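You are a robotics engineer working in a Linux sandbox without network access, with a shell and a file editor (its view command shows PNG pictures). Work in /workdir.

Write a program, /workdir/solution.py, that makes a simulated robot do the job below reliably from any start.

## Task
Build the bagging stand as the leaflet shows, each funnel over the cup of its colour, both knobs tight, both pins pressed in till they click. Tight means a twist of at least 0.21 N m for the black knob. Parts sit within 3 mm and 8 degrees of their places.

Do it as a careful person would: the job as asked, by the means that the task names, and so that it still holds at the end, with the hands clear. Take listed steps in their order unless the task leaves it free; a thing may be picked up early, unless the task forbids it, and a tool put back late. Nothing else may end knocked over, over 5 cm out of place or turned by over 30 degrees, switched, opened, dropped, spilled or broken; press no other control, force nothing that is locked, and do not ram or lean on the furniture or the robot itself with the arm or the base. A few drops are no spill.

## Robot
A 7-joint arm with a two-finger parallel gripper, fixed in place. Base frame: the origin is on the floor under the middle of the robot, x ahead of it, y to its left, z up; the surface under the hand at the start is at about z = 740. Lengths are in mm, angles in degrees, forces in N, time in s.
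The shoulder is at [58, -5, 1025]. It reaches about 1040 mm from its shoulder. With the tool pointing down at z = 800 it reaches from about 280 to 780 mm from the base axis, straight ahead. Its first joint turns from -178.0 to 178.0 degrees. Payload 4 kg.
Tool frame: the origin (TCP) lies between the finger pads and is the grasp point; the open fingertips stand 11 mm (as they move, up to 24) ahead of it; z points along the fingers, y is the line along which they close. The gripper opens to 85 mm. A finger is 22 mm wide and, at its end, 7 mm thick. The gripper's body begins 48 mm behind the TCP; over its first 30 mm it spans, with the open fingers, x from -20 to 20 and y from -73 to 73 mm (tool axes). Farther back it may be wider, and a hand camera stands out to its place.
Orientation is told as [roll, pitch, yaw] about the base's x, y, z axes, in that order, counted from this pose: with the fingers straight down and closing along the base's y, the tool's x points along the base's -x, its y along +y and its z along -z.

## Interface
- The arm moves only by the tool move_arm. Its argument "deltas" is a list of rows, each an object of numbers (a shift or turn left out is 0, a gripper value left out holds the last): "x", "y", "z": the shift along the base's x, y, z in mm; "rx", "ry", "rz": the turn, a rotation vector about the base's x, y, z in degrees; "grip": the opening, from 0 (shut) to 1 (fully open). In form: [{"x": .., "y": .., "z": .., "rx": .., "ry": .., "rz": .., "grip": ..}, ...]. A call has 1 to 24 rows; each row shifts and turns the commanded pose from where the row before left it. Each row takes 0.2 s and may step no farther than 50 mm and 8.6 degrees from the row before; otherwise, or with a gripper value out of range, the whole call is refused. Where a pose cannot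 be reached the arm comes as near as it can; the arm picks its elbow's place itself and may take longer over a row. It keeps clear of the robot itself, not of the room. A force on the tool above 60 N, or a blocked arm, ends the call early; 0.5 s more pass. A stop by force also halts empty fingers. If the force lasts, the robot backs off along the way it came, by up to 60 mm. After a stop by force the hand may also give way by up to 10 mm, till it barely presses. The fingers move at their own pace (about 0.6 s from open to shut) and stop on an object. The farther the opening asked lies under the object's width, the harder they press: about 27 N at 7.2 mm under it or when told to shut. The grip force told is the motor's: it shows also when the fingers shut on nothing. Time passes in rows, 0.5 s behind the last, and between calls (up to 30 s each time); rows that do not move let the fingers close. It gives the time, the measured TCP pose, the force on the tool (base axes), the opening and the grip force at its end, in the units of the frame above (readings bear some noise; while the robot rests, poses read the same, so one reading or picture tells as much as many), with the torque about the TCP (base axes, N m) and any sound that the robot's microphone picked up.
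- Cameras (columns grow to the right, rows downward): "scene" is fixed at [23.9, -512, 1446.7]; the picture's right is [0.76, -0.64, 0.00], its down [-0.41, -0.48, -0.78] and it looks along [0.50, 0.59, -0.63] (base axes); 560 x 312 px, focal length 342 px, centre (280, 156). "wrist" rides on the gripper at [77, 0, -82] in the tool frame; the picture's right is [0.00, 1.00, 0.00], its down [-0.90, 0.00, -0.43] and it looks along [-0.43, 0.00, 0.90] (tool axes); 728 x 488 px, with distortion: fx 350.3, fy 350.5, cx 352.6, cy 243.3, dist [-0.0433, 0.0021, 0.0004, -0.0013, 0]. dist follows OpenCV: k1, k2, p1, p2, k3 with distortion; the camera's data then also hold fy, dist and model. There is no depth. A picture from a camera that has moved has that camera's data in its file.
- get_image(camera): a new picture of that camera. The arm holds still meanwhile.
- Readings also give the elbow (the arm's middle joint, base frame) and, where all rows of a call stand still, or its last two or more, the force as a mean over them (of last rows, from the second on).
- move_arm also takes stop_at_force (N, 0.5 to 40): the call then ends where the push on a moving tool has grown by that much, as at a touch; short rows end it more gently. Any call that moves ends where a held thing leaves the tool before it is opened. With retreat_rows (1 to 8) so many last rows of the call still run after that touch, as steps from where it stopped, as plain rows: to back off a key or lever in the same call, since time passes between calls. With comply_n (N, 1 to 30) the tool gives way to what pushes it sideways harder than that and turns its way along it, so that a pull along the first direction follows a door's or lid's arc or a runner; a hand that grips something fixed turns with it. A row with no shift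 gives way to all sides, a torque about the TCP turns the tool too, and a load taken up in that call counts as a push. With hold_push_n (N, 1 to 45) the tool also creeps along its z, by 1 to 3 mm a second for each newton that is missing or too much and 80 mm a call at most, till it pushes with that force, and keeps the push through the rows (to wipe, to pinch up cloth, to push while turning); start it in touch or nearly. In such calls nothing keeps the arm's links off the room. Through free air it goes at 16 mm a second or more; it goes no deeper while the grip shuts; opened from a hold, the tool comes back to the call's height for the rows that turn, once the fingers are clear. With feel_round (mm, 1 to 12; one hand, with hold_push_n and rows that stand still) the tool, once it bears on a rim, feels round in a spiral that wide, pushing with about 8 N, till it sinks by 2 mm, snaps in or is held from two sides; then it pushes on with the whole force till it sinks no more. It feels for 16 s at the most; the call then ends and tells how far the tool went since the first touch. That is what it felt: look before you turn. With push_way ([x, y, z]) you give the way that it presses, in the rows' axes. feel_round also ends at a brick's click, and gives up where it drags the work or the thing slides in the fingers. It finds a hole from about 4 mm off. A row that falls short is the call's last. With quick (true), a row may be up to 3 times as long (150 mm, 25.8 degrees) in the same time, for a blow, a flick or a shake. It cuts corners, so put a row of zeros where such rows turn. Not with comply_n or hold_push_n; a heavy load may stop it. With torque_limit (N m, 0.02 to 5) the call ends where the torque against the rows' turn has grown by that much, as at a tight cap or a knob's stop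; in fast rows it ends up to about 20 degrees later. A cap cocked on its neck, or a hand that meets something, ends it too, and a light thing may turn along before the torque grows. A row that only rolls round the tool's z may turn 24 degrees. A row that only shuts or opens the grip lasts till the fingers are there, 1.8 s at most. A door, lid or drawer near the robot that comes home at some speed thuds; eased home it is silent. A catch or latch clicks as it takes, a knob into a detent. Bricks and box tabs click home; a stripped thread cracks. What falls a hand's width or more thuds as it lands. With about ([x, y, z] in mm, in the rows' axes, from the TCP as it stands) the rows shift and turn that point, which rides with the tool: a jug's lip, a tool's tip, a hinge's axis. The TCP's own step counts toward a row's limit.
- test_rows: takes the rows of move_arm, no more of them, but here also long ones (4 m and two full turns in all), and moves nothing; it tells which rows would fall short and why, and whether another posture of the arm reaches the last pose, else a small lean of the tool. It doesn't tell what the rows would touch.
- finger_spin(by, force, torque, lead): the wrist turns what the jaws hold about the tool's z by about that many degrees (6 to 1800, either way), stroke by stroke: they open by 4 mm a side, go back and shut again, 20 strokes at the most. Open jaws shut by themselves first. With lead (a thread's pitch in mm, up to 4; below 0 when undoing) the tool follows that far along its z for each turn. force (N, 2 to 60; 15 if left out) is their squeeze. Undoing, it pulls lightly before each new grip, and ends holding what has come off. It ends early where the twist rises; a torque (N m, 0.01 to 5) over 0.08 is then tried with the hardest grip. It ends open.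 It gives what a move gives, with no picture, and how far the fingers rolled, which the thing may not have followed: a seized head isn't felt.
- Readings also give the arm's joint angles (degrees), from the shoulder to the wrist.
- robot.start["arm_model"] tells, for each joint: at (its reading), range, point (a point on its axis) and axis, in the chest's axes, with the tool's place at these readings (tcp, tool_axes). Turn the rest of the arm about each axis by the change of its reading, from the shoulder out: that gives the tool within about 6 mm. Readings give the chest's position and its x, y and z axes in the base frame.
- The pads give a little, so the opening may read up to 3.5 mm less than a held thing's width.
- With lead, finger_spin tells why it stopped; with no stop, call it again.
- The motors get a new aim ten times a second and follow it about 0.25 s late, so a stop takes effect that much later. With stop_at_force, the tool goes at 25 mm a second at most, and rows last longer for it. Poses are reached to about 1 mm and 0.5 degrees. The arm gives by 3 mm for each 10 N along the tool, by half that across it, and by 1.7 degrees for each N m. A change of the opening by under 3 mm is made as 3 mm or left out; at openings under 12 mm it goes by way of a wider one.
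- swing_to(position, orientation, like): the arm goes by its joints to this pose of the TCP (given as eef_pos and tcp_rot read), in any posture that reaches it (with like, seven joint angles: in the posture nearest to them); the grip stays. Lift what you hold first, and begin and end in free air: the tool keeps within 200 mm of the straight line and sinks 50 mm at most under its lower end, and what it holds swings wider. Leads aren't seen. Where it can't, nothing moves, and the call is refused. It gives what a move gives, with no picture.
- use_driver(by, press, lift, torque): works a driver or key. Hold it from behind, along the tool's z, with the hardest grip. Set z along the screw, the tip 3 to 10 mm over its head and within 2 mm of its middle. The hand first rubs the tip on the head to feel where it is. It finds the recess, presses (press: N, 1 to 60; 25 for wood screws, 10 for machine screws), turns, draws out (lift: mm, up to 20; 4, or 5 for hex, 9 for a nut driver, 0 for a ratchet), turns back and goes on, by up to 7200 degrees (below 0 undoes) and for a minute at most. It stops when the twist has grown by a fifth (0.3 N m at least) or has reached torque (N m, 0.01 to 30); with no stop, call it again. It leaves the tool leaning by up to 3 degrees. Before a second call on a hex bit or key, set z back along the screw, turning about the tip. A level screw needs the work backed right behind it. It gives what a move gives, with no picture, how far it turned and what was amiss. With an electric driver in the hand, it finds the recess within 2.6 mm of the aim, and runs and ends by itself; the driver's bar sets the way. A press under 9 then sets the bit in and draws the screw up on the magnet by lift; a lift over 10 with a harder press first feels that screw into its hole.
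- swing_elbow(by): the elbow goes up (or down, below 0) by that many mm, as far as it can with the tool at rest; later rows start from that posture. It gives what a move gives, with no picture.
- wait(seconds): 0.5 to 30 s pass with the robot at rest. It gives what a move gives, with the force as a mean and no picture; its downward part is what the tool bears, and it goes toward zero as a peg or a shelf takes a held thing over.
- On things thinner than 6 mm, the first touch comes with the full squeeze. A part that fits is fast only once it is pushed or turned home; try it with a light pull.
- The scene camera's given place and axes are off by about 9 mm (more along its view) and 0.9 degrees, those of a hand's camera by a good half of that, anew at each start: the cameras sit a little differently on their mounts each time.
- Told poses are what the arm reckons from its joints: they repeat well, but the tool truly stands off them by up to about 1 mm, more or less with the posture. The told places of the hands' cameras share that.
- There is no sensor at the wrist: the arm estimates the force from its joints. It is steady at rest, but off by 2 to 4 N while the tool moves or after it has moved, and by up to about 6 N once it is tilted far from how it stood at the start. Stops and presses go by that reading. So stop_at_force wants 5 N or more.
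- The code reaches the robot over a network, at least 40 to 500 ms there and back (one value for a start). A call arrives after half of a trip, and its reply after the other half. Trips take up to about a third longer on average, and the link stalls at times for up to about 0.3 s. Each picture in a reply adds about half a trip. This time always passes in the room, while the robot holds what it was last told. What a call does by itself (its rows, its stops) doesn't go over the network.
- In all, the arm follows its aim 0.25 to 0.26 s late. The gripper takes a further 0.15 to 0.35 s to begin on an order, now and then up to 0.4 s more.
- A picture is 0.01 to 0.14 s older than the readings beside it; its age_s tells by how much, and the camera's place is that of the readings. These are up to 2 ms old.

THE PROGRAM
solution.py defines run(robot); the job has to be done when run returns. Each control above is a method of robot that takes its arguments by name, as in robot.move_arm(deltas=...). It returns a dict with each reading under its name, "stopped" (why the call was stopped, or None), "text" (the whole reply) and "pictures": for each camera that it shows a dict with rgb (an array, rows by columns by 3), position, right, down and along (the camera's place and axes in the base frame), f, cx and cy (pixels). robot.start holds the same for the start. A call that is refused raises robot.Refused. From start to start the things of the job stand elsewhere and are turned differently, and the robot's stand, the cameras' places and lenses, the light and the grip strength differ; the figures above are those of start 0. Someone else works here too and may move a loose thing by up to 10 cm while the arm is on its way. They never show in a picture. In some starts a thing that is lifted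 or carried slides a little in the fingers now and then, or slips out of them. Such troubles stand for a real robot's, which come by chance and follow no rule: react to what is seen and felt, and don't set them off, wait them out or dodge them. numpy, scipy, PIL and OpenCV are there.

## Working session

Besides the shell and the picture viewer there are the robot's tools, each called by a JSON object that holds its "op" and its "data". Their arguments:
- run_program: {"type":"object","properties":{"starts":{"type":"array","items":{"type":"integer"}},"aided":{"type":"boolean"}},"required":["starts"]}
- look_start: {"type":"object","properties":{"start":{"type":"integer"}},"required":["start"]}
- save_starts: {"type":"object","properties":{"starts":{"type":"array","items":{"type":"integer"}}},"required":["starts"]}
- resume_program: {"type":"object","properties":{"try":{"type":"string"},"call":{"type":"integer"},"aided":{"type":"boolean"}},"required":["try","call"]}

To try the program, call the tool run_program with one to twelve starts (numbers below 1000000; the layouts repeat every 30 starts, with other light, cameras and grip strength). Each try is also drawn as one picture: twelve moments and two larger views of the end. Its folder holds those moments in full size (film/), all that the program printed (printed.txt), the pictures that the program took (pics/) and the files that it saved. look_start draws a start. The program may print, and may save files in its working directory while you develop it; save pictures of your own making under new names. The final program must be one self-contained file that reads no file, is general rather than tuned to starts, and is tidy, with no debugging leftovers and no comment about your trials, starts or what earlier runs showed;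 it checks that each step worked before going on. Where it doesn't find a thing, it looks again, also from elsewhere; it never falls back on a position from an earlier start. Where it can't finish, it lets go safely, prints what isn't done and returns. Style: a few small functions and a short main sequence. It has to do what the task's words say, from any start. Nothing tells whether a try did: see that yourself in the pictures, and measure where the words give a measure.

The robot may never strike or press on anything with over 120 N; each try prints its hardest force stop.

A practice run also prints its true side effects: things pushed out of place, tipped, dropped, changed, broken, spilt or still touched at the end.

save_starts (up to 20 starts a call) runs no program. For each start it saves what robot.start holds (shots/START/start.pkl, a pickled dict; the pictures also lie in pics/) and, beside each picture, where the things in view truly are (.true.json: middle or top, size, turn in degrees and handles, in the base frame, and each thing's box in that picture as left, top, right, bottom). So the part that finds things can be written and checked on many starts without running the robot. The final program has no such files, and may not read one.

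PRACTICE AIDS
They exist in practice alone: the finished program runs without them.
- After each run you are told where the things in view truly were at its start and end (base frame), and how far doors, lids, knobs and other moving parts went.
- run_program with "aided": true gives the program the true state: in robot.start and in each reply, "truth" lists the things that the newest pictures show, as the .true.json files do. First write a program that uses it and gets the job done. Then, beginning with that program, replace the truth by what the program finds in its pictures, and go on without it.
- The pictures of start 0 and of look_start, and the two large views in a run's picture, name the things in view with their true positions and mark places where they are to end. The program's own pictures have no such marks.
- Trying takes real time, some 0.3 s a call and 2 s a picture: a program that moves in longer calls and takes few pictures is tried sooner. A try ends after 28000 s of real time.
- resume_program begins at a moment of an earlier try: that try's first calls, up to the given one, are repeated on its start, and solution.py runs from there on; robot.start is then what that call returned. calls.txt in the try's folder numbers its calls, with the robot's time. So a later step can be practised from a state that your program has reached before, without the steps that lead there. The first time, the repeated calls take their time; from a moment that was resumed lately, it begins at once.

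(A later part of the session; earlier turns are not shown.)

```bash
cd /workdir && cat dev/src/80_work.py && cat dev/src/90_main.py
```

```text
# ---------------------------------------------------------------- taking a part

def tilt_of(part):
    tilt = angle_between(part.pose[:3, 2], Z)
    return min(tilt, 180 - tilt) if KINDS[part.shape].reversible else tilt


def righted(part):
    """The part turned about its middle till it stands upright."""
    axis = part.pose[:3, 2] * np.sign(part.pose[2, 2])
    return replace(part, pose=pose(part.place, turn_onto(axis, Z) @ part.pose[:3, :3]))


def settled(part, bench):
    """A part that is about upright, set exactly so on what bears it."""
    if not part.colour or tilt_of(part) > (7 if part.shape in (WASHER, KEEPER, TUBE) else 3.5):
        return part
    levels, others = [righted(part).moved(pose(lift * Z)) for lift in np.arange(4, -4.1, -0.25)], bench.known(part)
    gaps = np.minimum([gap_under(level, others) for level in levels], 0)
    sunk = np.flatnonzero(gaps < gaps[0] - 0.3)
    return levels[max(sunk[0] - 2, 0)] if len(sunk) else part


def refit_along(thing, axes, views, others, spread, reaches):
    """Refits a thing with the given freedom along and about these axes."""
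    frame = pose(thing.place, axes)
    found, score = fit(views, [thing.moved(inv(frame))], frame, spread, reaches, others)
    return replace(thing.moved(found @ inv(frame)), score=score)


def locate(arm, bench, template):
    """The part's pose; one that is not known, or not plainly upright, is looked at first."""
    part = bench.parts.get(template.name) or search(arm, bench, template)
    if part.colour and (tilt_of(part) > 8 or part.score < 0.55) and not part.checked:
        lying_cup = part.shape is CUP and 50 < tilt_of(part) < 130
        found = search_near(arm, bench, part, part.place, 15, part.pose[:3, 2] if lying_cup else None)
        log("inspected", *([found.score, apply(inv(bench.board), found.place), tilt_of(found)] if found else []))  # dbg
        part = found if found and found.score > FOUND else search(arm, bench, part)
    bench.parts[part.name] = replace(settled(part, bench), checked=True)
    return bench.parts[part.name]


def confirm(arm, bench, part):
    """Checks from just above the part that it is still there. Gives its pose as seen from here."""
    view = arm.look()
    slack = 0.3 if tilt_of(part) < 0.1 and part.shape is not PIN else 2
    seen = refit_along(part, np.eye(3), [view], bench.known(part), (3, 3, 0.15, slack, slack, 3), (7, 5, 3, 2, 2))
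    log("confirm", part.name, seen.score, seen.place - part.place, difference(seen.pose, part.pose)[1], true_error(arm, seen))  # dbg
    if seen.score < FOUND:
        bench.lose(part)
        raise Trouble(f"the {part.name} is not where it was")
    if part.shape is CUP and mouth_first(seen, [view]) is not seen:
        bench.parts[part.name] = flipped(seen)
        raise Trouble(f"the {part.name} lies the other way round")
    return seen


def carried_along(tool, before, after):
    """A tool pose that follows a part's change of pose, but for any spin of a round part."""
    change = after.pose[:3, :3] @ before.pose[:3, :3].T
    if isinstance(before.shape, Lathe):
        change = turn_onto(before.pose[:3, 2], after.pose[:3, 2])
    return pose(after.place, change) @ pose(-before.place) @ tool


def holds(arm):
    return arm.held is not None and -4.5 < arm.width - KINDS[arm.held.shape].width < 2.5


def check_hold(arm):
    if not holds(arm):
        raise Trouble(f"the {arm.held.name} is not in the fingers")


def pick(arm, bench, part, plan):
    travel(arm, within_reach(drawn_back(45)(plan.pick)), bench.obstacles(), plan.opening)
    seen = confirm(arm, bench, part)
    bench.parts[part.name], grasp = seen, carried_along(plan.pick, part, seen)
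    arm.trim(drawn_back(40)(grasp))
    if not arm.follow([drawn_back(d)(grasp) for d in (*range(35, 4, -5), 3, 1.5, 0)], stop_at_force=10) and difference(arm.tool, grasp)[0] > 3:
        arm.go(drawn_back(45)(arm.tool))
        bench.lose(seen)
        raise Trouble(f"the fingers met something over the {part.name}")
    arm.grip(0)
    arm.held = bench.parts.pop(part.name).moved(inv(arm.tool))
    arm.held = arm.held.moved(pose(-arm.held.place * Y))
    check_hold(arm)
    arm.follow([raised(height)(arm.aim) for height in (2, 6, 14, 25)])
    check_hold(arm)


# ---------------------------------------------------------------- setting it in

def see_held(arm, bench, view):
    """Measures how the part sits in the fingers; it may have slid or swivelled between the pads."""
    def from_guess(slide, swivel):
        guess = arm.held.moved(pose(arm.held.place + slide, turn(swivel * Y)) @ pose(-arm.held.place))
        return refit_along(guess.moved(view.tool), view.tool[:3, :3], [view], bench.known(), (2, 1, 0.7, 0.1, 3, 0.3),
                           (8, 6, 4, 3, 2, 2))

    seen = from_guess(0, 0)
    if seen.score < 0.5:
        tries = [from_guess(np.array([x, 0, z]), swivel) for x in (-4, 0, 4) for z in (0, 6) for swivel in (-15, 0, 15)]
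        seen = max([seen, *tries], key=lambda thing: thing.score)
    log("held", seen.score, seen.moved(inv(view.tool)).place - arm.held.place, turn_of(seen.moved(inv(view.tool)).pose[:3, :3] @ arm.held.pose[:3, :3].T), true_error(arm, seen))  # dbg
    if seen.score > 0.42:
        arm.held = seen.moved(inv(view.tool))


def see_board(arm, bench, views):
    """Measures the board's pose anew."""
    others = [*bench.parts.values(), *([arm.held.moved(arm.tool)] if arm.held else [])]
    board, score = fit(views, LANDMARKS, bench.board, (3, 3, 0.3, 0.002, 0.002, 0.3), (7, 5, 3, 2, 2), others)
    log("board", score, (inv(bench.board) @ board)[:3, 3], turn_of((inv(bench.board) @ board)[:3, :3]))  # dbg
    if score > 0.3:
        bench.move_board(board)


def tool_for(arm, goal):
    """The nearest tool pose that has the held part at the goal."""
    part = arm.held.moved(arm.tool)
    if isinstance(part.shape, Lathe):
        axis = part.pose[:3, 2] * np.sign(part.pose[:3, 2] @ goal[:3, 2])
        there = pose(goal[:3, 3], turn_onto(axis, goal[:3, 2]) @ part.pose[:3, :3])
    else:
        there = min((goal @ way for way in symmetries(part.shape)), key=lambda end: difference(end, part.pose)[1])
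    return there @ inv(arm.held.pose)


def line_up(arm, bench, seat, height):
    """Holds the part that high over its seat, by what one picture shows of both. Gives the tool's pose at the seat."""
    for _ in range(3):
        check_hold(arm)
        view = arm.look()
        see_held(arm, bench, view)
        see_board(arm, bench, [view])
        home = tool_for(arm, bench.board @ seat)
        if room_for(home, hand_skin(round(arm.width)), bench.obstacles(), 3) < -2.5:
            raise Trouble(f"the {arm.held.name} has shifted in the fingers")
        shift, angle = difference(raised(height)(home), arm.tool)
        arm.trim(raised(height)(home))
        if shift < 2.5 and angle < 2.5:
            break
    return home


def lower(arm, home, heights, force=8):
    """Goes straight down through the heights over a pose till something resists. Gives the height reached."""
    arm.follow([raised(height)(home) for height in heights if height < height_over(arm, home)], stop_at_force=force)
    return height_over(arm, home)


def height_over(arm, home):
    return arm.tool[2, 3] - home[2, 3]


def feel_in(arm, home, push, enough):
    """Pushes on and, unless the part sinks to that height, feels round for the opening. Gives the seat as felt."""
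    for feeling in ({}, {"feel_round": 3}):
        if height_over(arm, home) > enough:
            arm.follow([arm.aim] * 5, hold_push_n=push, push_way=[0, 0, -1], **feeling)
            arm.aim = arm.tool
            log("felt", feeling, height_over(arm, home), arm.reply.get("the tool went since the first touch"))  # dbg
    return pose((arm.tool[:3, 3] - home[:3, 3]) * (1, 1, 0)) @ home


def slide_on(arm, home, entry):
    """Lowers a loose-fitting part onto its seat. Tells whether it got there."""
    heights = sorted({*range(entry - 4, entry + 4), *range(3, entry, 4), *range(-3, 3)}, reverse=True)
    for _ in range(3):
        height = lower(arm, home, heights)
        log("lowered to", height)  # dbg
        if height < 2.5:
            return True
        home = feel_in(arm, home, 10, max(height - 3.5, 2.5))
        if height_over(arm, home) > max(height - 2, 2.5):
            break
    return False


def rolled(axis, tool, angles):
    """The tool's poses when turned clockwise by these angles about an upright axis through a point."""
    return [pose(axis, turn(-angle * Z)) @ pose(-axis) @ tool for angle in angles]


def start_thread(arm, home, entry):
    """Sets a knob on its rod and gives it a first turn under a light push."""
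    if lower(arm, home, range(entry + 8, -1, -1), 6) > entry + 3:
        home = feel_in(arm, home, 8, entry + 3)
    log("knob touches at", height_over(arm, home))  # dbg
    if height_over(arm, home) > entry + 3:
        return False
    arm.follow(rolled((home @ arm.held.pose)[:3, 3], arm.aim, range(8, 97, 8)), hold_push_n=6, push_way=[0, 0, -1])
    arm.aim = arm.tool
    return True


def press_in(arm, home, entry):
    """Starts a pin in its hole and presses it down, as hard as the fingers can hold it, till it clicks."""
    if lower(arm, home, range(entry + 6, 0, -1), 6) > entry - 3:
        home = feel_in(arm, home, 8, entry - 3)
    if height_over(arm, home) > entry - 3:
        return False
    for depth in (2, 6):
        if CLICK not in arm.heard:
            lower(arm, home, range(entry, -depth - 1, -1), 24)
    log("pressed", arm.heard, height_over(arm, home))  # dbg
    return True


def let_go(arm, bench, rise):
    """Opens a little and leaves straight up."""
    check_hold(arm)
    part = replace(arm.held.moved(arm.tool), checked=False)
    arm.grip(KINDS[part.shape].width + RELEASE)
    bench.parts[part.name], arm.held = part, None
    arm.follow([within_reach(raised(height)(arm.aim)) for height in (4, 12, *np.linspace(24, rise, 1 + int(rise / 30)))])


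def set_down(arm, bench, place, goal):
    """Leaves the part on a free spot, to take it anew."""
    travel(arm, raised(25)(place), bench.obstacles())
    check_hold(arm)
    see_held(arm, bench, arm.look())
    home = tool_for(arm, goal)
    arm.go(raised(18)(home))
    height = lower(arm, home, (15, 12, 9, *range(6, -4, -1)), 6)
    log("set down at", height)  # dbg
    let_go(arm, bench, 45)


def set_in(arm, bench, plan, seat):
    """Takes the held part to its seat and leaves it there."""
    shape = arm.held.shape
    entry, insert = KINDS[shape].entry, {KNOB: start_thread, PIN: press_in}.get(shape, slide_on)
    travel(arm, raised(entry + 10)(plan.place), bench.obstacles())
    for _ in range(3):
        home = line_up(arm, bench, canted(seat, shape), entry + 10)
        if insert(arm, home, entry):
            return let_go(arm, bench, max(entry + 10, 45))
        arm.go(raised(entry + 10 - height_over(arm, home))(arm.tool))
    raise Trouble(f"the {arm.held.name} did not go in")


def free_hand(arm, bench):
    """Draws back and puts down whatever the hand still holds."""
    if arm.held and not holds(arm):
        bench.lose(arm.held.moved(arm.tool))
        arm.held = None
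        arm.grip(arm.width + RELEASE)
    arm.go(within_reach(raised(40)(arm.tool)))
    for tilt in (0, KINDS[arm.held.shape].lying) if arm.held else ():
        obstacles, grasp = bench.obstacles(), inv(arm.held.pose)
        _, place = plan_place(arm.held, grasp, free_spots(arm.held, tilt, bench, obstacles), obstacles, 0)
        if place is not None:
            return set_down(arm, bench, place, place @ arm.held.pose)
    if arm.held:
        lower(arm, arm.tool, range(-4, -300, -4), 6)
        let_go(arm, bench, 60)


# ---------------------------------------------------------------- making fast and checking

STROKE, PITCH, TORQUE, CLICK = 288, 1.25, 0.33, "snap"


def tighten(arm, bench, seat):
    """Runs a started knob down stroke by stroke and then tightens it. Tells whether it took the torque."""
    def stroke_start():
        axis = (bench.board @ seat)[:3, 3]
        facing = np.degrees(np.arctan2(axis[1], axis[0])) + 180 + STROKE / 2
        return axis, pose(axis + (fingertip(width) - 1) * Z, turn(facing * Z) @ TOOL_DOWN)

    width, tight = KINDS[KNOB].width, False
    travel(arm, raised(45)(stroke_start()[1]), bench.obstacles(), width + 12)
    see_board(arm, bench, [arm.look()])
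    axis, start = stroke_start()
    arm.trim(raised(30)(start))
    if lower(arm, start, range(27, -1, -3)) > 3:
        raise Trouble("the fingers met something over the knob")
    for _ in range(12):
        arm.grip(0)
        if abs(arm.width - width) > 4:
            break
        free = arm.follow(rolled(axis, start, range(24, STROKE + 1, 24)), torque_limit=0.24)
        log("stroke", free, arm.reply["ft_torque"])  # dbg
        arm.grip(width + 12)
        if not free:
            arm.roll_to(rolled(axis, start, [STROKE / 4])[0])
            arm.command("finger_spin", by=40, torque=TORQUE, lead=PITCH)
            log(arm.text.replace("\n", "|"))  # dbg
            tight = "twist" in (arm.stopped or "")
            if tight:
                break
        arm.roll_to(start)
    arm.grip(width + 12)
    arm.go(raised(45)(arm.aim))
    return tight


def press_top(arm, bench, seat):
    """Presses on a started pin's top with a shut fingertip. Tells whether it has clicked."""
    if CLICK not in arm.heard:
        top = (bench.board @ seat)[:3, 3] + PIN.half[2] * Z
        on_top = pose(top, bench.board[:3, :3] @ turn(90 * Z) @ turn(-12 * Y) @ turn(180 * Z) @ TOOL_DOWN) @ pose((0, 3, -fingertip(0)))
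        travel(arm, raised(25)(on_top), bench.obstacles(), 0)
        arm.trim(raised(20)(on_top))
        lower(arm, on_top, np.arange(18, -14, -1.5), 42)
        arm.go(raised(45)(on_top))
        arm.grip(20)
    return CLICK in arm.heard


def off_seat(part, seat):
    """How far a part is from its seat: sideways, upwards, and in degrees."""
    way = part.place - seat[:3, 3]
    if isinstance(part.shape, Lathe):
        return norm(way[:2]), way[2], tilt_of(part)
    return norm(way[:2]), way[2], min(difference(part.pose, seat @ way)[1] for way in symmetries(part.shape))


def is_set_in(part, seat):
    """Whether a part sits on its seat or, if it is a knob or a pin, has been started there."""
    aside, above, angle = off_seat(part, seat)
    if part.shape in (KNOB, PIN):
        return aside < 4 and above < KINDS[part.shape].entry + 3 and angle < 12
    return np.hypot(aside, above) < 2.8 and angle < 6


def is_seated(arm, bench, name, seat):
    """Looks whether the part sits where it should: from where the hand is and, in doubt, from other sides."""
    def shows_in(views):
        see_board(arm, bench, views)
        part = bench.parts[name]
        seen = refit_along(part, np.eye(3), views, bench.known(part), (1, 1, 0.5, 0.4, 0.4, 0.4), (4, 3, 2, 2))
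        log("seated?", name, seen.score, seen.place - part.place, tilt_of(seen), true_error(arm, part))  # dbg
        return seen.score > 0.42 and norm(seen.place - part.place) < 2.8 and tilt_of(seen) < 6

    bench.parts[name] = replace(bench.parts[name], pose=bench.board @ seat)
    return shows_in([arm.look()]) or shows_in(views_round(arm, bench, bench.parts[name].place, 200, 90))


def bring(arm, bench, part, seat):
    """Takes a part to its seat. One that is awkward to take is only stood up elsewhere; tells which it was."""
    plan, direct = plan_part(part, bench.board @ seat, bench)
    log("plan", part.name, direct, plan.cost, plan.opening, "leans", angle_between(plan.pick[:3, 2], -Z), angle_between(plan.place[:3, 2], -Z))  # dbg
    pick(arm, bench, part, plan)
    if direct:
        set_in(arm, bench, plan, seat)
    else:
        set_down(arm, bench, plan.place, plan.goal)
    return direct


def install(arm, bench, template, seat):
    """One step of the leaflet; after a mishap the part is found and taken again."""
    arm.heard, make_fast = "", {KNOB: tighten, PIN: press_top}.get(template.shape)
    for _ in range(8):
        try:
            part = locate(arm, bench, template)
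            there = is_set_in(part, bench.board @ seat)
            if not there and not bring(arm, bench, part, seat):
                continue
            if template.shape is KNOB and OPTIONS.get("fast"): return  # dbg
            if (not make_fast or make_fast(arm, bench, seat)) and (there or is_seated(arm, bench, part.name, seat)):
                return
            bench.lose(bench.parts[part.name])
            raise Trouble(f"the {part.name} is not home")
        except Trouble as trouble:
            print(f"{trouble}; trying again")
            log("TROUBLE", trouble)  # dbg
            free_hand(arm, bench)
    raise Trouble(f"the {template.name} could not be fitted")


# ---------------------------------------------------------------- the job

def leaflet_steps(colours):
    """The parts in the leaflet's order, each with its seat in the board's frame."""
    sides, bridge_top = list(zip(("left", "right"), ROD_X)), BASE_TOP + 78
    bottoms = ([(f"{colour} cup", x, ROW_Y, BASE_TOP - 12) for colour, x in zip(colours, SEAT_X)]
               + [(f"{side} tube", x, ROW_Y, BASE_TOP) for side, x in sides]
               + [("bridge", 0, ROW_Y, BASE_TOP + 70)]
               + [(f"{side} washer", x, ROW_Y, bridge_top) for side, x in sides]
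               + [(f"{side} knob", x, ROW_Y, bridge_top + 8) for side, x in sides]
               + [(f"{colour} funnel", x, ROW_Y, bridge_top - 20) for colour, x in zip(colours, SEAT_X)]
               + [(f"{which} pin", PIN_X, y, BASE_TOP - 12) for which, y in zip(("far", "near"), PIN_Y)]
               + [("pad", PIN_X + 60, np.mean(PIN_Y), BASE_TOP), ("keeper", PIN_X, np.mean(PIN_Y), BASE_TOP + 11)])
    parts = {part.name: part for part in KIT + STORED}
    return [(parts[name], pose((x, y, z + parts[name].shape.half[2]), turn(90 * (name == "keeper") * Z)))
            for name, x, y, z in bottoms]


# dbg-begin
def true_error(arm, part):
    words = [w for w in part.name.split() if w not in ("left", "right", "far", "near")]
    same = [t for t in getattr(arm, "truth", None) or [] if all(w in t["name"] for w in words)]
    if not same: return ""
    t = min(same, key=lambda t: norm(t["centre"] - part.place))
    return f"| truth {(t['centre'] - part.place).round(1)} tilt {t['tilt']}"


def save_state(arm, bench, colours, done):
    pickle.dump(dict(board=bench.board, leaflet=bench.leaflet, mount=arm.mount, correction=arm.correction, colours=colours, done=done,
                     parts={k: (p.pose, p.score, p.checked) for k, p in bench.parts.items()}), open(f"state{done}.pkl", "wb"))
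    log(f"=== state{done} at call {arm.calls} time", arm.reply["time_s"], "real", round(time.time() - T0))


def load_state(robot, path):
    d = pickle.load(open(path, "rb"))
    if "wrist" not in robot.start.get("pictures", {}): robot.start["pictures"] = robot.get_image(camera="wrist")["pictures"]
    arm = Arm(robot); arm.mount, arm.correction = d["mount"], d["correction"]
    parts = {p.name: p for p in KIT + STORED}
    return arm, Bench(d["board"], d["leaflet"], {k: replace(parts[k], pose=p, score=s, checked=c) for k, (p, s, c) in d["parts"].items()}), d["colours"], d["done"]


T0 = time.time()
OPTIONS = eval(open("/workdir/options.txt").read())


def run(robot):
    try:
        if OPTIONS.get("resume"):
            arm, bench, colours, done = load_state(robot, "/workdir/runs/" + OPTIONS["resume"]); arm.calls = OPTIONS.get("call", 0)
        else:
            arm = Arm(robot); (bench, colours), done = explore(arm), 0
        i = done - 1
        for i, (part, seat) in list(enumerate(leaflet_steps(colours)))[done:OPTIONS.get("stop")]:
            save_state(arm, bench, colours, i)
            if i not in OPTIONS.get("skip", ()): install(arm, bench, part, seat)
        save_state(arm, bench, colours, i + 1)
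        if OPTIONS.get("then"): exec(open(OPTIONS["then"]).read(), {**globals(), **locals()})
    except Exception: print(traceback.format_exc()[-600:])
    pickle.dump(SHOTS, open("shots.pkl", "wb"))
    open("log.txt", "w").write("\n".join(LOG) + "\n")
# dbg-end
```

```bash
cd /workdir && cat dev/src/10_geometry.py dev/src/20_models.py dev/src/30_fit.py
```

```text
"""Builds the bagging stand of the leaflet. Lengths are in mm, angles in degrees."""
import itertools
from dataclasses import dataclass, field, replace
from functools import cached_property, lru_cache

import cv2
import numpy as np
from numpy.linalg import inv, norm
from scipy import ndimage
from scipy.spatial.transform import Rotation
# dbg-begin
import os, pickle, time, traceback
np.set_printoptions(precision=2, suppress=True, linewidth=200)
LOG, SHOTS = [], {}
def log(*a): LOG.append(" ".join(f"{x:.2f}" if isinstance(x, (float, np.floating)) else str(x) for x in a))
# dbg-end

# ---------------------------------------------------------------- geometry

X, Y, Z = np.eye(3)
TOOL_DOWN = np.diag([-1.0, 1.0, -1.0])


def unit(v):
    return v / (norm(v, axis=-1, keepdims=True) + 1e-12)


def wrap(angle):
    return (angle + 180) % 360 - 180


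def turn(rotation_vector):
    return cv2.Rodrigues(np.radians(np.array(rotation_vector, float)))[0]


def turn_of(rotation):
    return Rotation.from_matrix(rotation).as_rotvec(degrees=True)


def angle_between(a, b):
    return np.degrees(np.arctan2(norm(np.cross(a, b)), np.dot(a, b)))


def turn_onto(a, b):
    """The shortest rotation that takes direction a to direction b."""
    axis = np.cross(a, b)
    if norm(axis) < 1e-9:
        axis = np.cross(a, X if abs(a[0]) < 0.9 else Y)
    return turn(unit(axis) * angle_between(a, b))


def pose(place=(0, 0, 0), rotation=np.eye(3)):
    matrix = np.eye(4)
    matrix[:3, :3], matrix[:3, 3] = rotation, place
    return matrix


def nudge(six):
    return pose(six[:3], turn(six[3:]))


def apply(frame, points):
    return np.asarray(points, float) @ frame[:3, :3].T + frame[:3, 3]


def apply_to_edges(frame, edges):
    return np.c_[apply(frame, edges[:, :3]), edges[:, 3:] @ frame[:3, :3].T]


def ring(radius, height, count):
    """Points on a level circle and their tangents."""
    angles = (np.arange(count) + 0.5) * 2 * np.pi / count
    out = np.c_[np.cos(angles), np.sin(angles), np.zeros(count)]
    return np.c_[radius * out + height * Z, -out[:, 1], out[:, 0], out[:, 2]]


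def stroke(a, b, spacing):
    """Points on a straight edge and their tangents."""
    count = int(np.clip(norm(b - a) / spacing, 1, 24))
    share = (np.arange(count)[:, None] + 0.5) / count
    return np.c_[a + share * (b - a), np.tile(unit(b - a), (count, 1))]


class Lathe:
    """A solid of revolution about z, from the (radius, height) corners of its section."""
    CELL = 0.1

    def __init__(self, *section):
        self.section = np.array(section, float)
        radius, height = self.section.max(0)
        self.section[:, 1] -= height / 2
        self.half = np.array([radius, radius, height / 2])
        self.span = self.half[1:] + 4
        solid = np.zeros((int(2 * self.span[1] / self.CELL) + 2, int(self.span[0] / self.CELL) + 2), np.uint8)
        cv2.fillPoly(solid, [np.round((self.section + [0, self.span[1]]) / self.CELL).astype(np.int32)], 1)
        self.table = self.CELL * (ndimage.distance_transform_edt(1 - solid) - ndimage.distance_transform_edt(solid))
        rings = [ring(r, z, int(np.clip(2.2 * r, 10, 48))) for r, z in self.section if r > 0]
        self.rims = np.vstack(rings)
        self.hull = self.rims[:, :3]

    def distance(self, points):
        r, z = np.hypot(points[..., 0], points[..., 1]), points[..., 2]
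        r_in, z_in = np.minimum(r, self.span[0]), np.clip(z, -self.span[1], self.span[1])
        near = self.table[((z_in + self.span[1]) / self.CELL + 0.5).astype(int), (r_in / self.CELL + 0.5).astype(int)]
        return near + np.hypot(r - r_in, z - z_in)

    def edges(self, eye):
        """Its rims, and the lines where its flanks turn away from the eye."""
        found = [self.rims]
        for (r1, z1), (r2, z2) in zip(self.section, self.section[1:]):
            if z2 - z1 > 3:
                cosine = (r1 + (r2 - r1) / (z2 - z1) * (eye[2] - z1)) / (np.hypot(*eye[:2]) + 1e-9)
                for side in (-1, 1) if abs(cosine) < 1 else ():
                    angle = np.arctan2(eye[1], eye[0]) + side * np.arccos(cosine)
                    out = np.array([np.cos(angle), np.sin(angle), 0])
                    found.append(stroke(r1 * out + z1 * Z, r2 * out + z2 * Z, 2.5))
        return np.vstack(found)


class Block:
    """A box about the origin, with (x, y, radius) bores along z."""

    def __init__(self, size, bores=(), lines=()):
        self.half, self.bores = np.array(size) / 2, bores
        self.hull = np.array(list(itertools.product((-1, 1), repeat=3))) * self.half
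        pairs = [(a, b) for a, b in itertools.combinations(self.hull, 2) if np.count_nonzero(a - b) == 1]
        rims = [stroke(np.array(a, float), np.array(b, float), 2.5) for a, b in [*pairs, *lines]]
        for (x, y, radius), side in itertools.product(bores, (-1, 1)):
            rims.append(ring(radius, side * self.half[2], int(np.clip(2.2 * radius, 16, 32))) + [x, y, 0, 0, 0, 0])
        self.rims = np.vstack(rims)

    def distance(self, points):
        over = abs(points) - self.half
        gap = norm(np.maximum(over, 0), axis=-1) + np.minimum(over.max(-1), 0)
        for x, y, radius in self.bores:
            gap = np.maximum(gap, radius - np.hypot(points[..., 0] - x, points[..., 1] - y))
        return gap

    def edges(self, eye):
        return self.rims


@dataclass(eq=False)
class Thing:
    name: str
    shape: object
    pose: np.ndarray
    colour: str = ""
    score: float = 0.0
    checked: bool = False

    @property
    def place(self):
        return self.pose[:3, 3]

    @property
    def corners(self):
        return apply(self.pose, self.shape.hull)

    @cached_property
    def bounds(self):
        return self.corners.min(0), self.corners.max(0)

    def moved(self, frame):
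        return replace(self, pose=frame @ self.pose)

    def local(self, points):
        return (points - self.place) @ self.pose[:3, :3]

    def distance(self, points):
        return self.shape.distance(self.local(points))

    def hides(self, points, eye):
        """Which of the points lie behind this thing, seen from the eye."""
        start = self.local(points)
        way = self.local(eye) - start
        cuts = (np.array([-1, 1])[:, None, None] * self.shape.half - start) / (way + 1e-9)
        enter, leave = np.maximum(cuts.min(0).max(1), 0), np.minimum(cuts.max(0).min(1), 1)
        hidden = leave > enter
        if hidden.any():
            along = np.linspace(enter[hidden], leave[hidden], 32)[..., None]
            hidden[hidden] = (self.shape.distance(start[hidden] + along * way[hidden]) < -0.25).any(0)
        return hidden


def box(name, low, high, bores=()):
    low, high = np.array(low, float), np.array(high, float)
    middle = (low + high) / 2
    return Thing(name, Block(abs(high - low), [(x - middle[0], y - middle[1], r) for x, y, r in bores]), pose(middle))


def standing(name, shape, x, y, z):
    return Thing(name, shape, pose((x, y, z + shape.half[2])))


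# ---------------------------------------------------------------- the kit and the hand
# The board's frame lies on the table under the board's middle: x to the robot's right, y away from it.

TABLE_Z = 740
BOARD_TOP, BASE_TOP, ROD_TOP = 9, 25, 123
ROW_Y, SEAT_X, ROD_X = 97, (-72, 0, 72), (-124, 124)
PIN_X, PIN_Y = -60, (27, -5)

CUP = Lathe((0, 0), (20.5, 0), (20.5, 52), (18.5, 52), (18.5, 2), (0, 2))
FUNNEL = Lathe((10.7, 0), (12, 0), (13, 2), (13, 20), (18, 20), (18, 23), (14, 23), (28, 46), (28, 60),
               (25.7, 60), (25.7, 46), (10.7, 23))
TUBE = Lathe((4.7, 0), (9, 0), (9, 70), (4.7, 70))
WASHER = Lathe((4.7, 0), (11, 0), (11, 8), (4.7, 8))
KNOB = Lathe((4.3, 0), (9, 0), (9, 6), (14.8, 6), (14.8, 18), (4.3, 18))
PIN = Lathe((0, 0), (3, 0), (3, 48), (1, 52), (0, 52))
ROD = Lathe((0, 0), (4, 0), (4, ROD_TOP - BASE_TOP - 1.5), (2.8, ROD_TOP - BASE_TOP), (0, ROD_TOP - BASE_TOP))
BRIDGE = Block((276, 48, 8), [(x, 0, 13.7) for x in SEAT_X] + [(x, 0, 4.7) for x in ROD_X])
PAD = Block((150, 56, 11), [(-60, y, 3.8) for y in (-16, 16)], [((-45, -28, 5.5), (-45, 28, 5.5))])
KEEPER = Block((54, 18, 12), [(x, 0, 3.8) for x in (-16, 16)])

TABLE = box("table", (-2000, -2000, -100), (2000, 2000, 0))
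BOARD = box("board", (-370, -160, 0), (370, 160, BOARD_TOP))
BASE = box("base", (-142, -27, BOARD_TOP), (142, 137, BASE_TOP),
           [(x, ROW_Y, 21.3) for x in SEAT_X] + [(PIN_X, y, 3.2) for y in PIN_Y])
RODS = [standing("rod", ROD, x, ROW_Y, BASE_TOP) for x in ROD_X]
RACKS = [box("rack", (-322, -90, BOARD_TOP), (-278, 150, 31), [(-300, y, 13.7) for y in (-60, 30, 120)]),
         box("rack", (-233, -90, BOARD_TOP), (-177, 150, 17), [(-205, y, 21.3) for y in (-60, 30, 120)]),
         box("rack", (275, 120, BOARD_TOP), (345, 140, 24.5), [(x, 130, 3.8) for x in (288, 332)])]
PEGS = [standing("peg", Lathe((0, 0), (radius, 0), (radius, height), (0, height)), x, y, BOARD_TOP)
        for radius, height, places in ((3.8, 20, [(190, 130), (245, 130)]), (3.8, 4, [(190, 70), (245, 70)]),
                                       (3.6, 6, [(310, 75), (310, 13)]), (2.7, 6, [(220, 6), (220, -26)]))
        for x, y in places]
CLEATS = ([box("cleat", (x - 5, -130, BOARD_TOP), (x + 5, -70, 21)) for x in (-36, 36)]
          + [box("cleat", (x - 5, -143, BOARD_TOP), (x + 5, -77, 17)) for x in (210, 300)]
          + [box("rack", (-233, -90, BOARD_TOP), (-177, 150, 11))])
LANDMARKS = [BOARD, BASE, *RODS, *RACKS, *PEGS]
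NEXT_BENCH = [box("neighbour", (450, 20, 0), (900, 330, 35)), box("neighbour", (450, 280, 0), (900, 500, 270))]

# The leaflet's frame lies on the table under the middle of its lower edge; the sheet leans back from there.
LEAFLET_SLOPE = pose((0, 0, 2), turn(62 * X))
LEAFLET_GRID = ([((x, -140, 1), (x, 126, 1)) for x in (-203, -101.5, 0, 101.5, 203)]
                + [((-203, y, 1), (203, y, 1)) for y in (-140, -51, 37)])
LEAFLET = Thing("leaflet", Block((420, 297, 2), lines=LEAFLET_GRID), LEAFLET_SLOPE @ pose((0, 148.5, -1)))
BEHIND_LEAFLET = Thing("leaflet", Block((420, 297, 200)), LEAFLET_SLOPE @ pose((0, 148.5, -102)))
FUNNELS_ON_LEAFLET = [apply(LEAFLET_SLOPE, ring(5, 0, 12)[:, :3] + (x, 62, 0)) for x in (127, 150, 173)]


CAMERA_AT = (77, 0, -82)
# The edges that the open fingers show to the hand camera, in the tool's frame.
FINGER_EDGES = np.vstack([stroke(np.multiply(a, (1, side, 1)), np.multiply(b, (1, side, 1)), 1.5) for side in (-1, 1)
                          for a, b in (((-11.2, 42.5, -19), (-11.2, 42.5, 7)), ((-7, 42.5, 11), (7, 42.5, 11)),
                                       ((11, 44.5, 11), (11, 48.5, 11)), ((11, 43.5, -21), (11, 43.5, 8)),
                                       ((11, 48.6, -13), (11, 48.6, 9)))])


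def fingertip(width):
    """How far the fingertips stand ahead of the TCP at this opening."""
    return np.sqrt(57.5 ** 2 - (width / 2 - 5.5) ** 2) - 33


def link(a, b, breadth):
    """A finger link between two joints in the tool's y-z plane."""
    a, b = np.array([0, *a]), np.array([0, *b])
    along = unit(b - a)
    return Thing("hand", Block((breadth, 12, norm(b - a) + 10)), pose((a + b) / 2, np.c_[X, np.cross(along, X), along]))


@lru_cache(maxsize=None)
def hand(width):
    """The gripper, its cameras and the wrist as boxes in the tool's frame."""
    face, tip = width / 2, fingertip(width)
    knuckle = (min(62.5, 56 + 0.14 * width), -63.5 - 0.27 * width)
    finger = [box("pad", (-11, face, tip - 37.5), (11, face + 7.5, tip)),
              box("hand", (-10, face + 7, tip - 42), (10, face + 13.5, tip - 6)),
              link((face + 7.5, tip - 44.5), (face + 25.5, tip - 51), 28),
              link((face + 7.5, tip - 44.5), (13, -77.5), 39),
              link((face + 25.5, tip - 51), knuckle, 36),
              link((30.6, -83.5), knuckle, 28)]
    body = [box("hand", (-18, -28, -80), (18, 28, -48)),
            box("hand", (-20, -42, -105), (20, 42, -70)),
            box("hand", (-56, -17, -122), (-30, 17, -82)),
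            box("hand", (30, -47, -172), (82, 47, -132)),
            box("camera", (60, -18, -128), (102, 18, -82)),
            Thing("hand", Lathe((0, 0), (46, 0), (46, 160), (39, 200), (39, 255), (0, 255)), pose((0, 0, -227)))]
    return finger + [part.moved(pose(rotation=turn(180 * Z))) for part in finger] + body


# ---------------------------------------------------------------- fitting shapes to pictures

class View:
    """A picture of the hand camera, with the pose of the hand that took it."""

    def __init__(self, picture, tool, width, mount, correction):
        self.picture, self.rgb, self.tool, self.mount = picture, picture["rgb"], tool, mount
        self.smooth = cv2.GaussianBlur(self.rgb.astype(np.float32), (0, 0), 0.6)
        self.lens = picture.get("dist", np.zeros(5))
        self.hand = [part.moved(self.tool) for part in hand(round(width)) if part.place[2] > -65]
        self.correct(correction)

    def correct(self, correction):
        """Takes in how the camera differs from its data: shift, turn, focal length (per cent) and centre."""
        picture = self.picture
        self.camera = self.tool @ self.mount @ nudge(correction[:6])
        self.focal = np.array([picture["f"], picture.get("fy", picture["f"])]) * (1 + correction[6] / 100)
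        self.centre = np.array([picture["cx"], picture["cy"]]) + correction[7:]

    @property
    def eye(self):
        return self.camera[:3, 3]

    def project(self, points):
        """The pixels of points of the base frame; those out of the lens's field go far off."""
        seen = (points - self.eye) @ self.camera[:3, :3]
        depth = np.maximum(seen[..., 2], 1)
        x, y = np.clip(seen[..., 0] / depth, -1.7, 1.7), np.clip(seen[..., 1] / depth, -1.7, 1.7)
        k1, k2, p1, p2 = self.lens[:4]
        r2 = x * x + y * y
        gain = 1 + k1 * r2 + k2 * r2 * r2 + 2 * (p1 * y + p2 * x)
        return np.stack([x * gain + p2 * r2, y * gain + p1 * r2], -1) * self.focal + self.centre

    def frames(self, pixels, margin=3):
        return ((pixels > margin) & (pixels < np.array(self.rgb.shape[1::-1]) - 1 - margin)).all(-1)


def camera_pose(picture):
    axes = np.c_[picture["right"], picture["down"], picture["along"]]
    return pose(picture["position"], Rotation.from_matrix(axes).as_matrix())


def sample(image, pixels):
    return cv2.remap(image, pixels.astype(np.float32), None, cv2.INTER_LINEAR)


def visible_edges(view, things, others):
    """The edge points of the things that nothing hides, with their tangents."""
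    edges = np.vstack([apply_to_edges(thing.pose, thing.shape.edges(thing.local(view.eye))) for thing in things])
    edges = edges[view.frames(view.project(edges[:, :3]))]
    if len(edges):
        sights = unit(edges[:, :3] - view.eye)
        for thing in [*things, *others, *view.hand]:
            way, size = thing.place - view.eye, norm(thing.shape.half)
            if len(edges) and (sights @ way).max() ** 2 > way @ way - size ** 2:
                shown = ~thing.hides(edges[:, :3], view.eye)
                edges, sights = edges[shown], sights[shown]
    return edges


def match_edges(view, edges, reach):
    """For each edge point: the way across the edge, the pixels to the picture's edge, and its clarity."""
    pixels = view.project(edges[:, :3])
    along = unit(view.project(edges[:, :3] + 0.05 * edges[:, 3:]) - pixels)
    across = along[:, ::-1] * [-1, 1]
    steps = np.arange(-reach - 1, reach + 1.1, 0.5)
    lines = pixels[:, None] + steps[:, None] * across[:, None]
    colours = sum(sample(view.smooth, lines + side * along[:, None]) for side in (-1, 0, 1)) / 3
    slope = norm(colours[:, 2:] - colours[:, :-2], axis=2)
    before, peak, after = slope[:, :-2], slope[:, 1:-1], slope[:, 2:]
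    contrast = peak / (colours[:, 2:-2].mean(2) + 40)
    merit = ((peak >= before) & (peak > after)) * np.sqrt(contrast) * np.exp(-(steps[2:-2] / reach) ** 2)
    best = np.arange(len(edges)), merit.argmax(1)
    offset = steps[2:-2][best[1]] + 0.25 * (before - after)[best] / np.minimum((before + after - 2 * peak)[best], -1e-6)
    clarity = np.clip((contrast[best] - 0.02) / 0.05, 0, 1) * (merit[best] > 0)
    return across, np.clip(offset, -reach - 1, reach + 1), clarity


def twist_rows(points, gradients, frame):
    """How much small shifts and turns of a frame move its points along the gradients."""
    points, gradients = (points - frame[:3, 3]) @ frame[:3, :3], gradients @ frame[:3, :3]
    return np.c_[gradients, np.radians(np.cross(points, gradients))]


def edge_equations(view, edges, reach, frame):
    """Rows for a move of the frame (six) and a correction of the camera (nine), then the offset to meet and its weight."""
    across, offset, clarity = match_edges(view, edges, reach)
    seen = (edges[:, :3] - view.eye) @ view.camera[:3, :3]
    sideways = across * view.focal / seen[:, 2:]
    outward = (sideways * seen[:, :2]).sum(1)
    gradients = np.c_[sideways, -outward / seen[:, 2]] @ view.camera[:3, :3].T
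    return np.c_[twist_rows(edges[:, :3], gradients, frame), -twist_rows(edges[:, :3], gradients, view.camera),
                 outward / 100, across, offset, clarity]


def robust_step(rows, offsets, clarity, reach, spread, strayed):
    """Least squares that heeds no outliers, with a pull back to where the fit began."""
    pull, step = 0.5 / np.square(spread), np.zeros(len(spread))
    for _ in range(4):
        weighted = rows.T * clarity / (1 + ((offsets - rows @ step) / (0.3 * reach)) ** 2)
        step = np.linalg.solve(weighted @ rows + np.diag(pull), weighted @ offsets - pull * strayed)
    return step


def fit(views, things, frame, spread, reaches, others=()):
    """Moves the frame that carries the things till their edges meet the pictures'. Gives it and a score (0 to 1)."""
    strayed, score = np.zeros(6), 0.0
    for reach in reaches:
        placed = [thing.moved(frame) for thing in things]
        seen = [(view, visible_edges(view, placed, others)) for view in views]
        rows = [edge_equations(view, edges, reach, frame) for view, edges in seen if len(edges)]
        if sum(map(len, rows)) < 8:
            return frame, 0.0
        rows = np.vstack(rows)
        step = robust_step(rows[:, :6], rows[:, -2], rows[:, -1], reach, spread, strayed)
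        frame, strayed = frame @ nudge(step), strayed + step
        score = np.mean(rows[:, -1] * np.exp(-0.5 * (rows[:, -2] - rows[:, :6] @ step) ** 2 / 0.7 ** 2))
    return frame, score


def refit(thing, views, others, spread=(5, 5, 5, 15, 15, 15), reaches=(5, 4, 3, 2, 2)):
    found, score = fit(views, [replace(thing, pose=np.eye(4))], thing.pose, spread, reaches, others)
    return replace(thing, pose=found, score=score)


def shift_by_fingers(views):
    """The camera's shift that lays the open fingers' edges on the mean of the views, where all else is blurred."""
    view, mean = views[0], np.mean([view.smooth.mean(2) for view in views], 0)
    strength = cv2.GaussianBlur(np.sqrt(np.hypot(*np.gradient(np.log(mean + 20)))), (0, 0), 1)
    steps = np.arange(-15, 15.1, 0.5)
    shifts = np.stack(np.meshgrid(steps, steps, 2 * steps[::2]), -1).reshape(len(steps), -1, 3)
    points = apply(view.tool, FINGER_EDGES[::3, :3])
    scores = [sample(strength, view.project(points - (row @ view.camera[:3, :3].T)[:, None])).sum(1) for row in shifts]
    return shifts.reshape(-1, 3)[np.argmax(scores)]


def calibrate(views, board):
    """Fits the board's pose and the camera's correction together, on the board's edges and the fingers'."""
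    spread = [30, 30, 1.5, 0.001, 0.001, 5] + [5, 5, 5, 0.5, 0.5, 0.5, 1, 3, 3]
    strayed = np.r_[np.zeros(6), shift_by_fingers(views), np.zeros(6)]
    for reach in (14, 10, 8, 6, 4, 3, 2, 2, 2):
        rows, placed = [], [thing.moved(board) for thing in LANDMARKS]
        for view in views:
            view.correct(strayed[6:])
            edges, fingers = visible_edges(view, placed, []), apply_to_edges(view.tool, FINGER_EDGES)
            rows += [edge_equations(view, edges, reach, board)] if len(edges) else []
            rows += [edge_equations(view, fingers, 3, board) * (np.arange(17) >= 6)]
        rows = np.vstack(rows)
        step = robust_step(rows[:, :-2], rows[:, -2], rows[:, -1], reach, spread, strayed)
        board, strayed = board @ nudge(step[:6]), strayed + step
    sc = rows[:, -1] * np.exp(-rows[:, -2] ** 2); log("cal scores", sc[rows[:, 0] != 0].mean(), sc[rows[:, 0] == 0].mean())  # dbg
    return board, strayed[6:]
```

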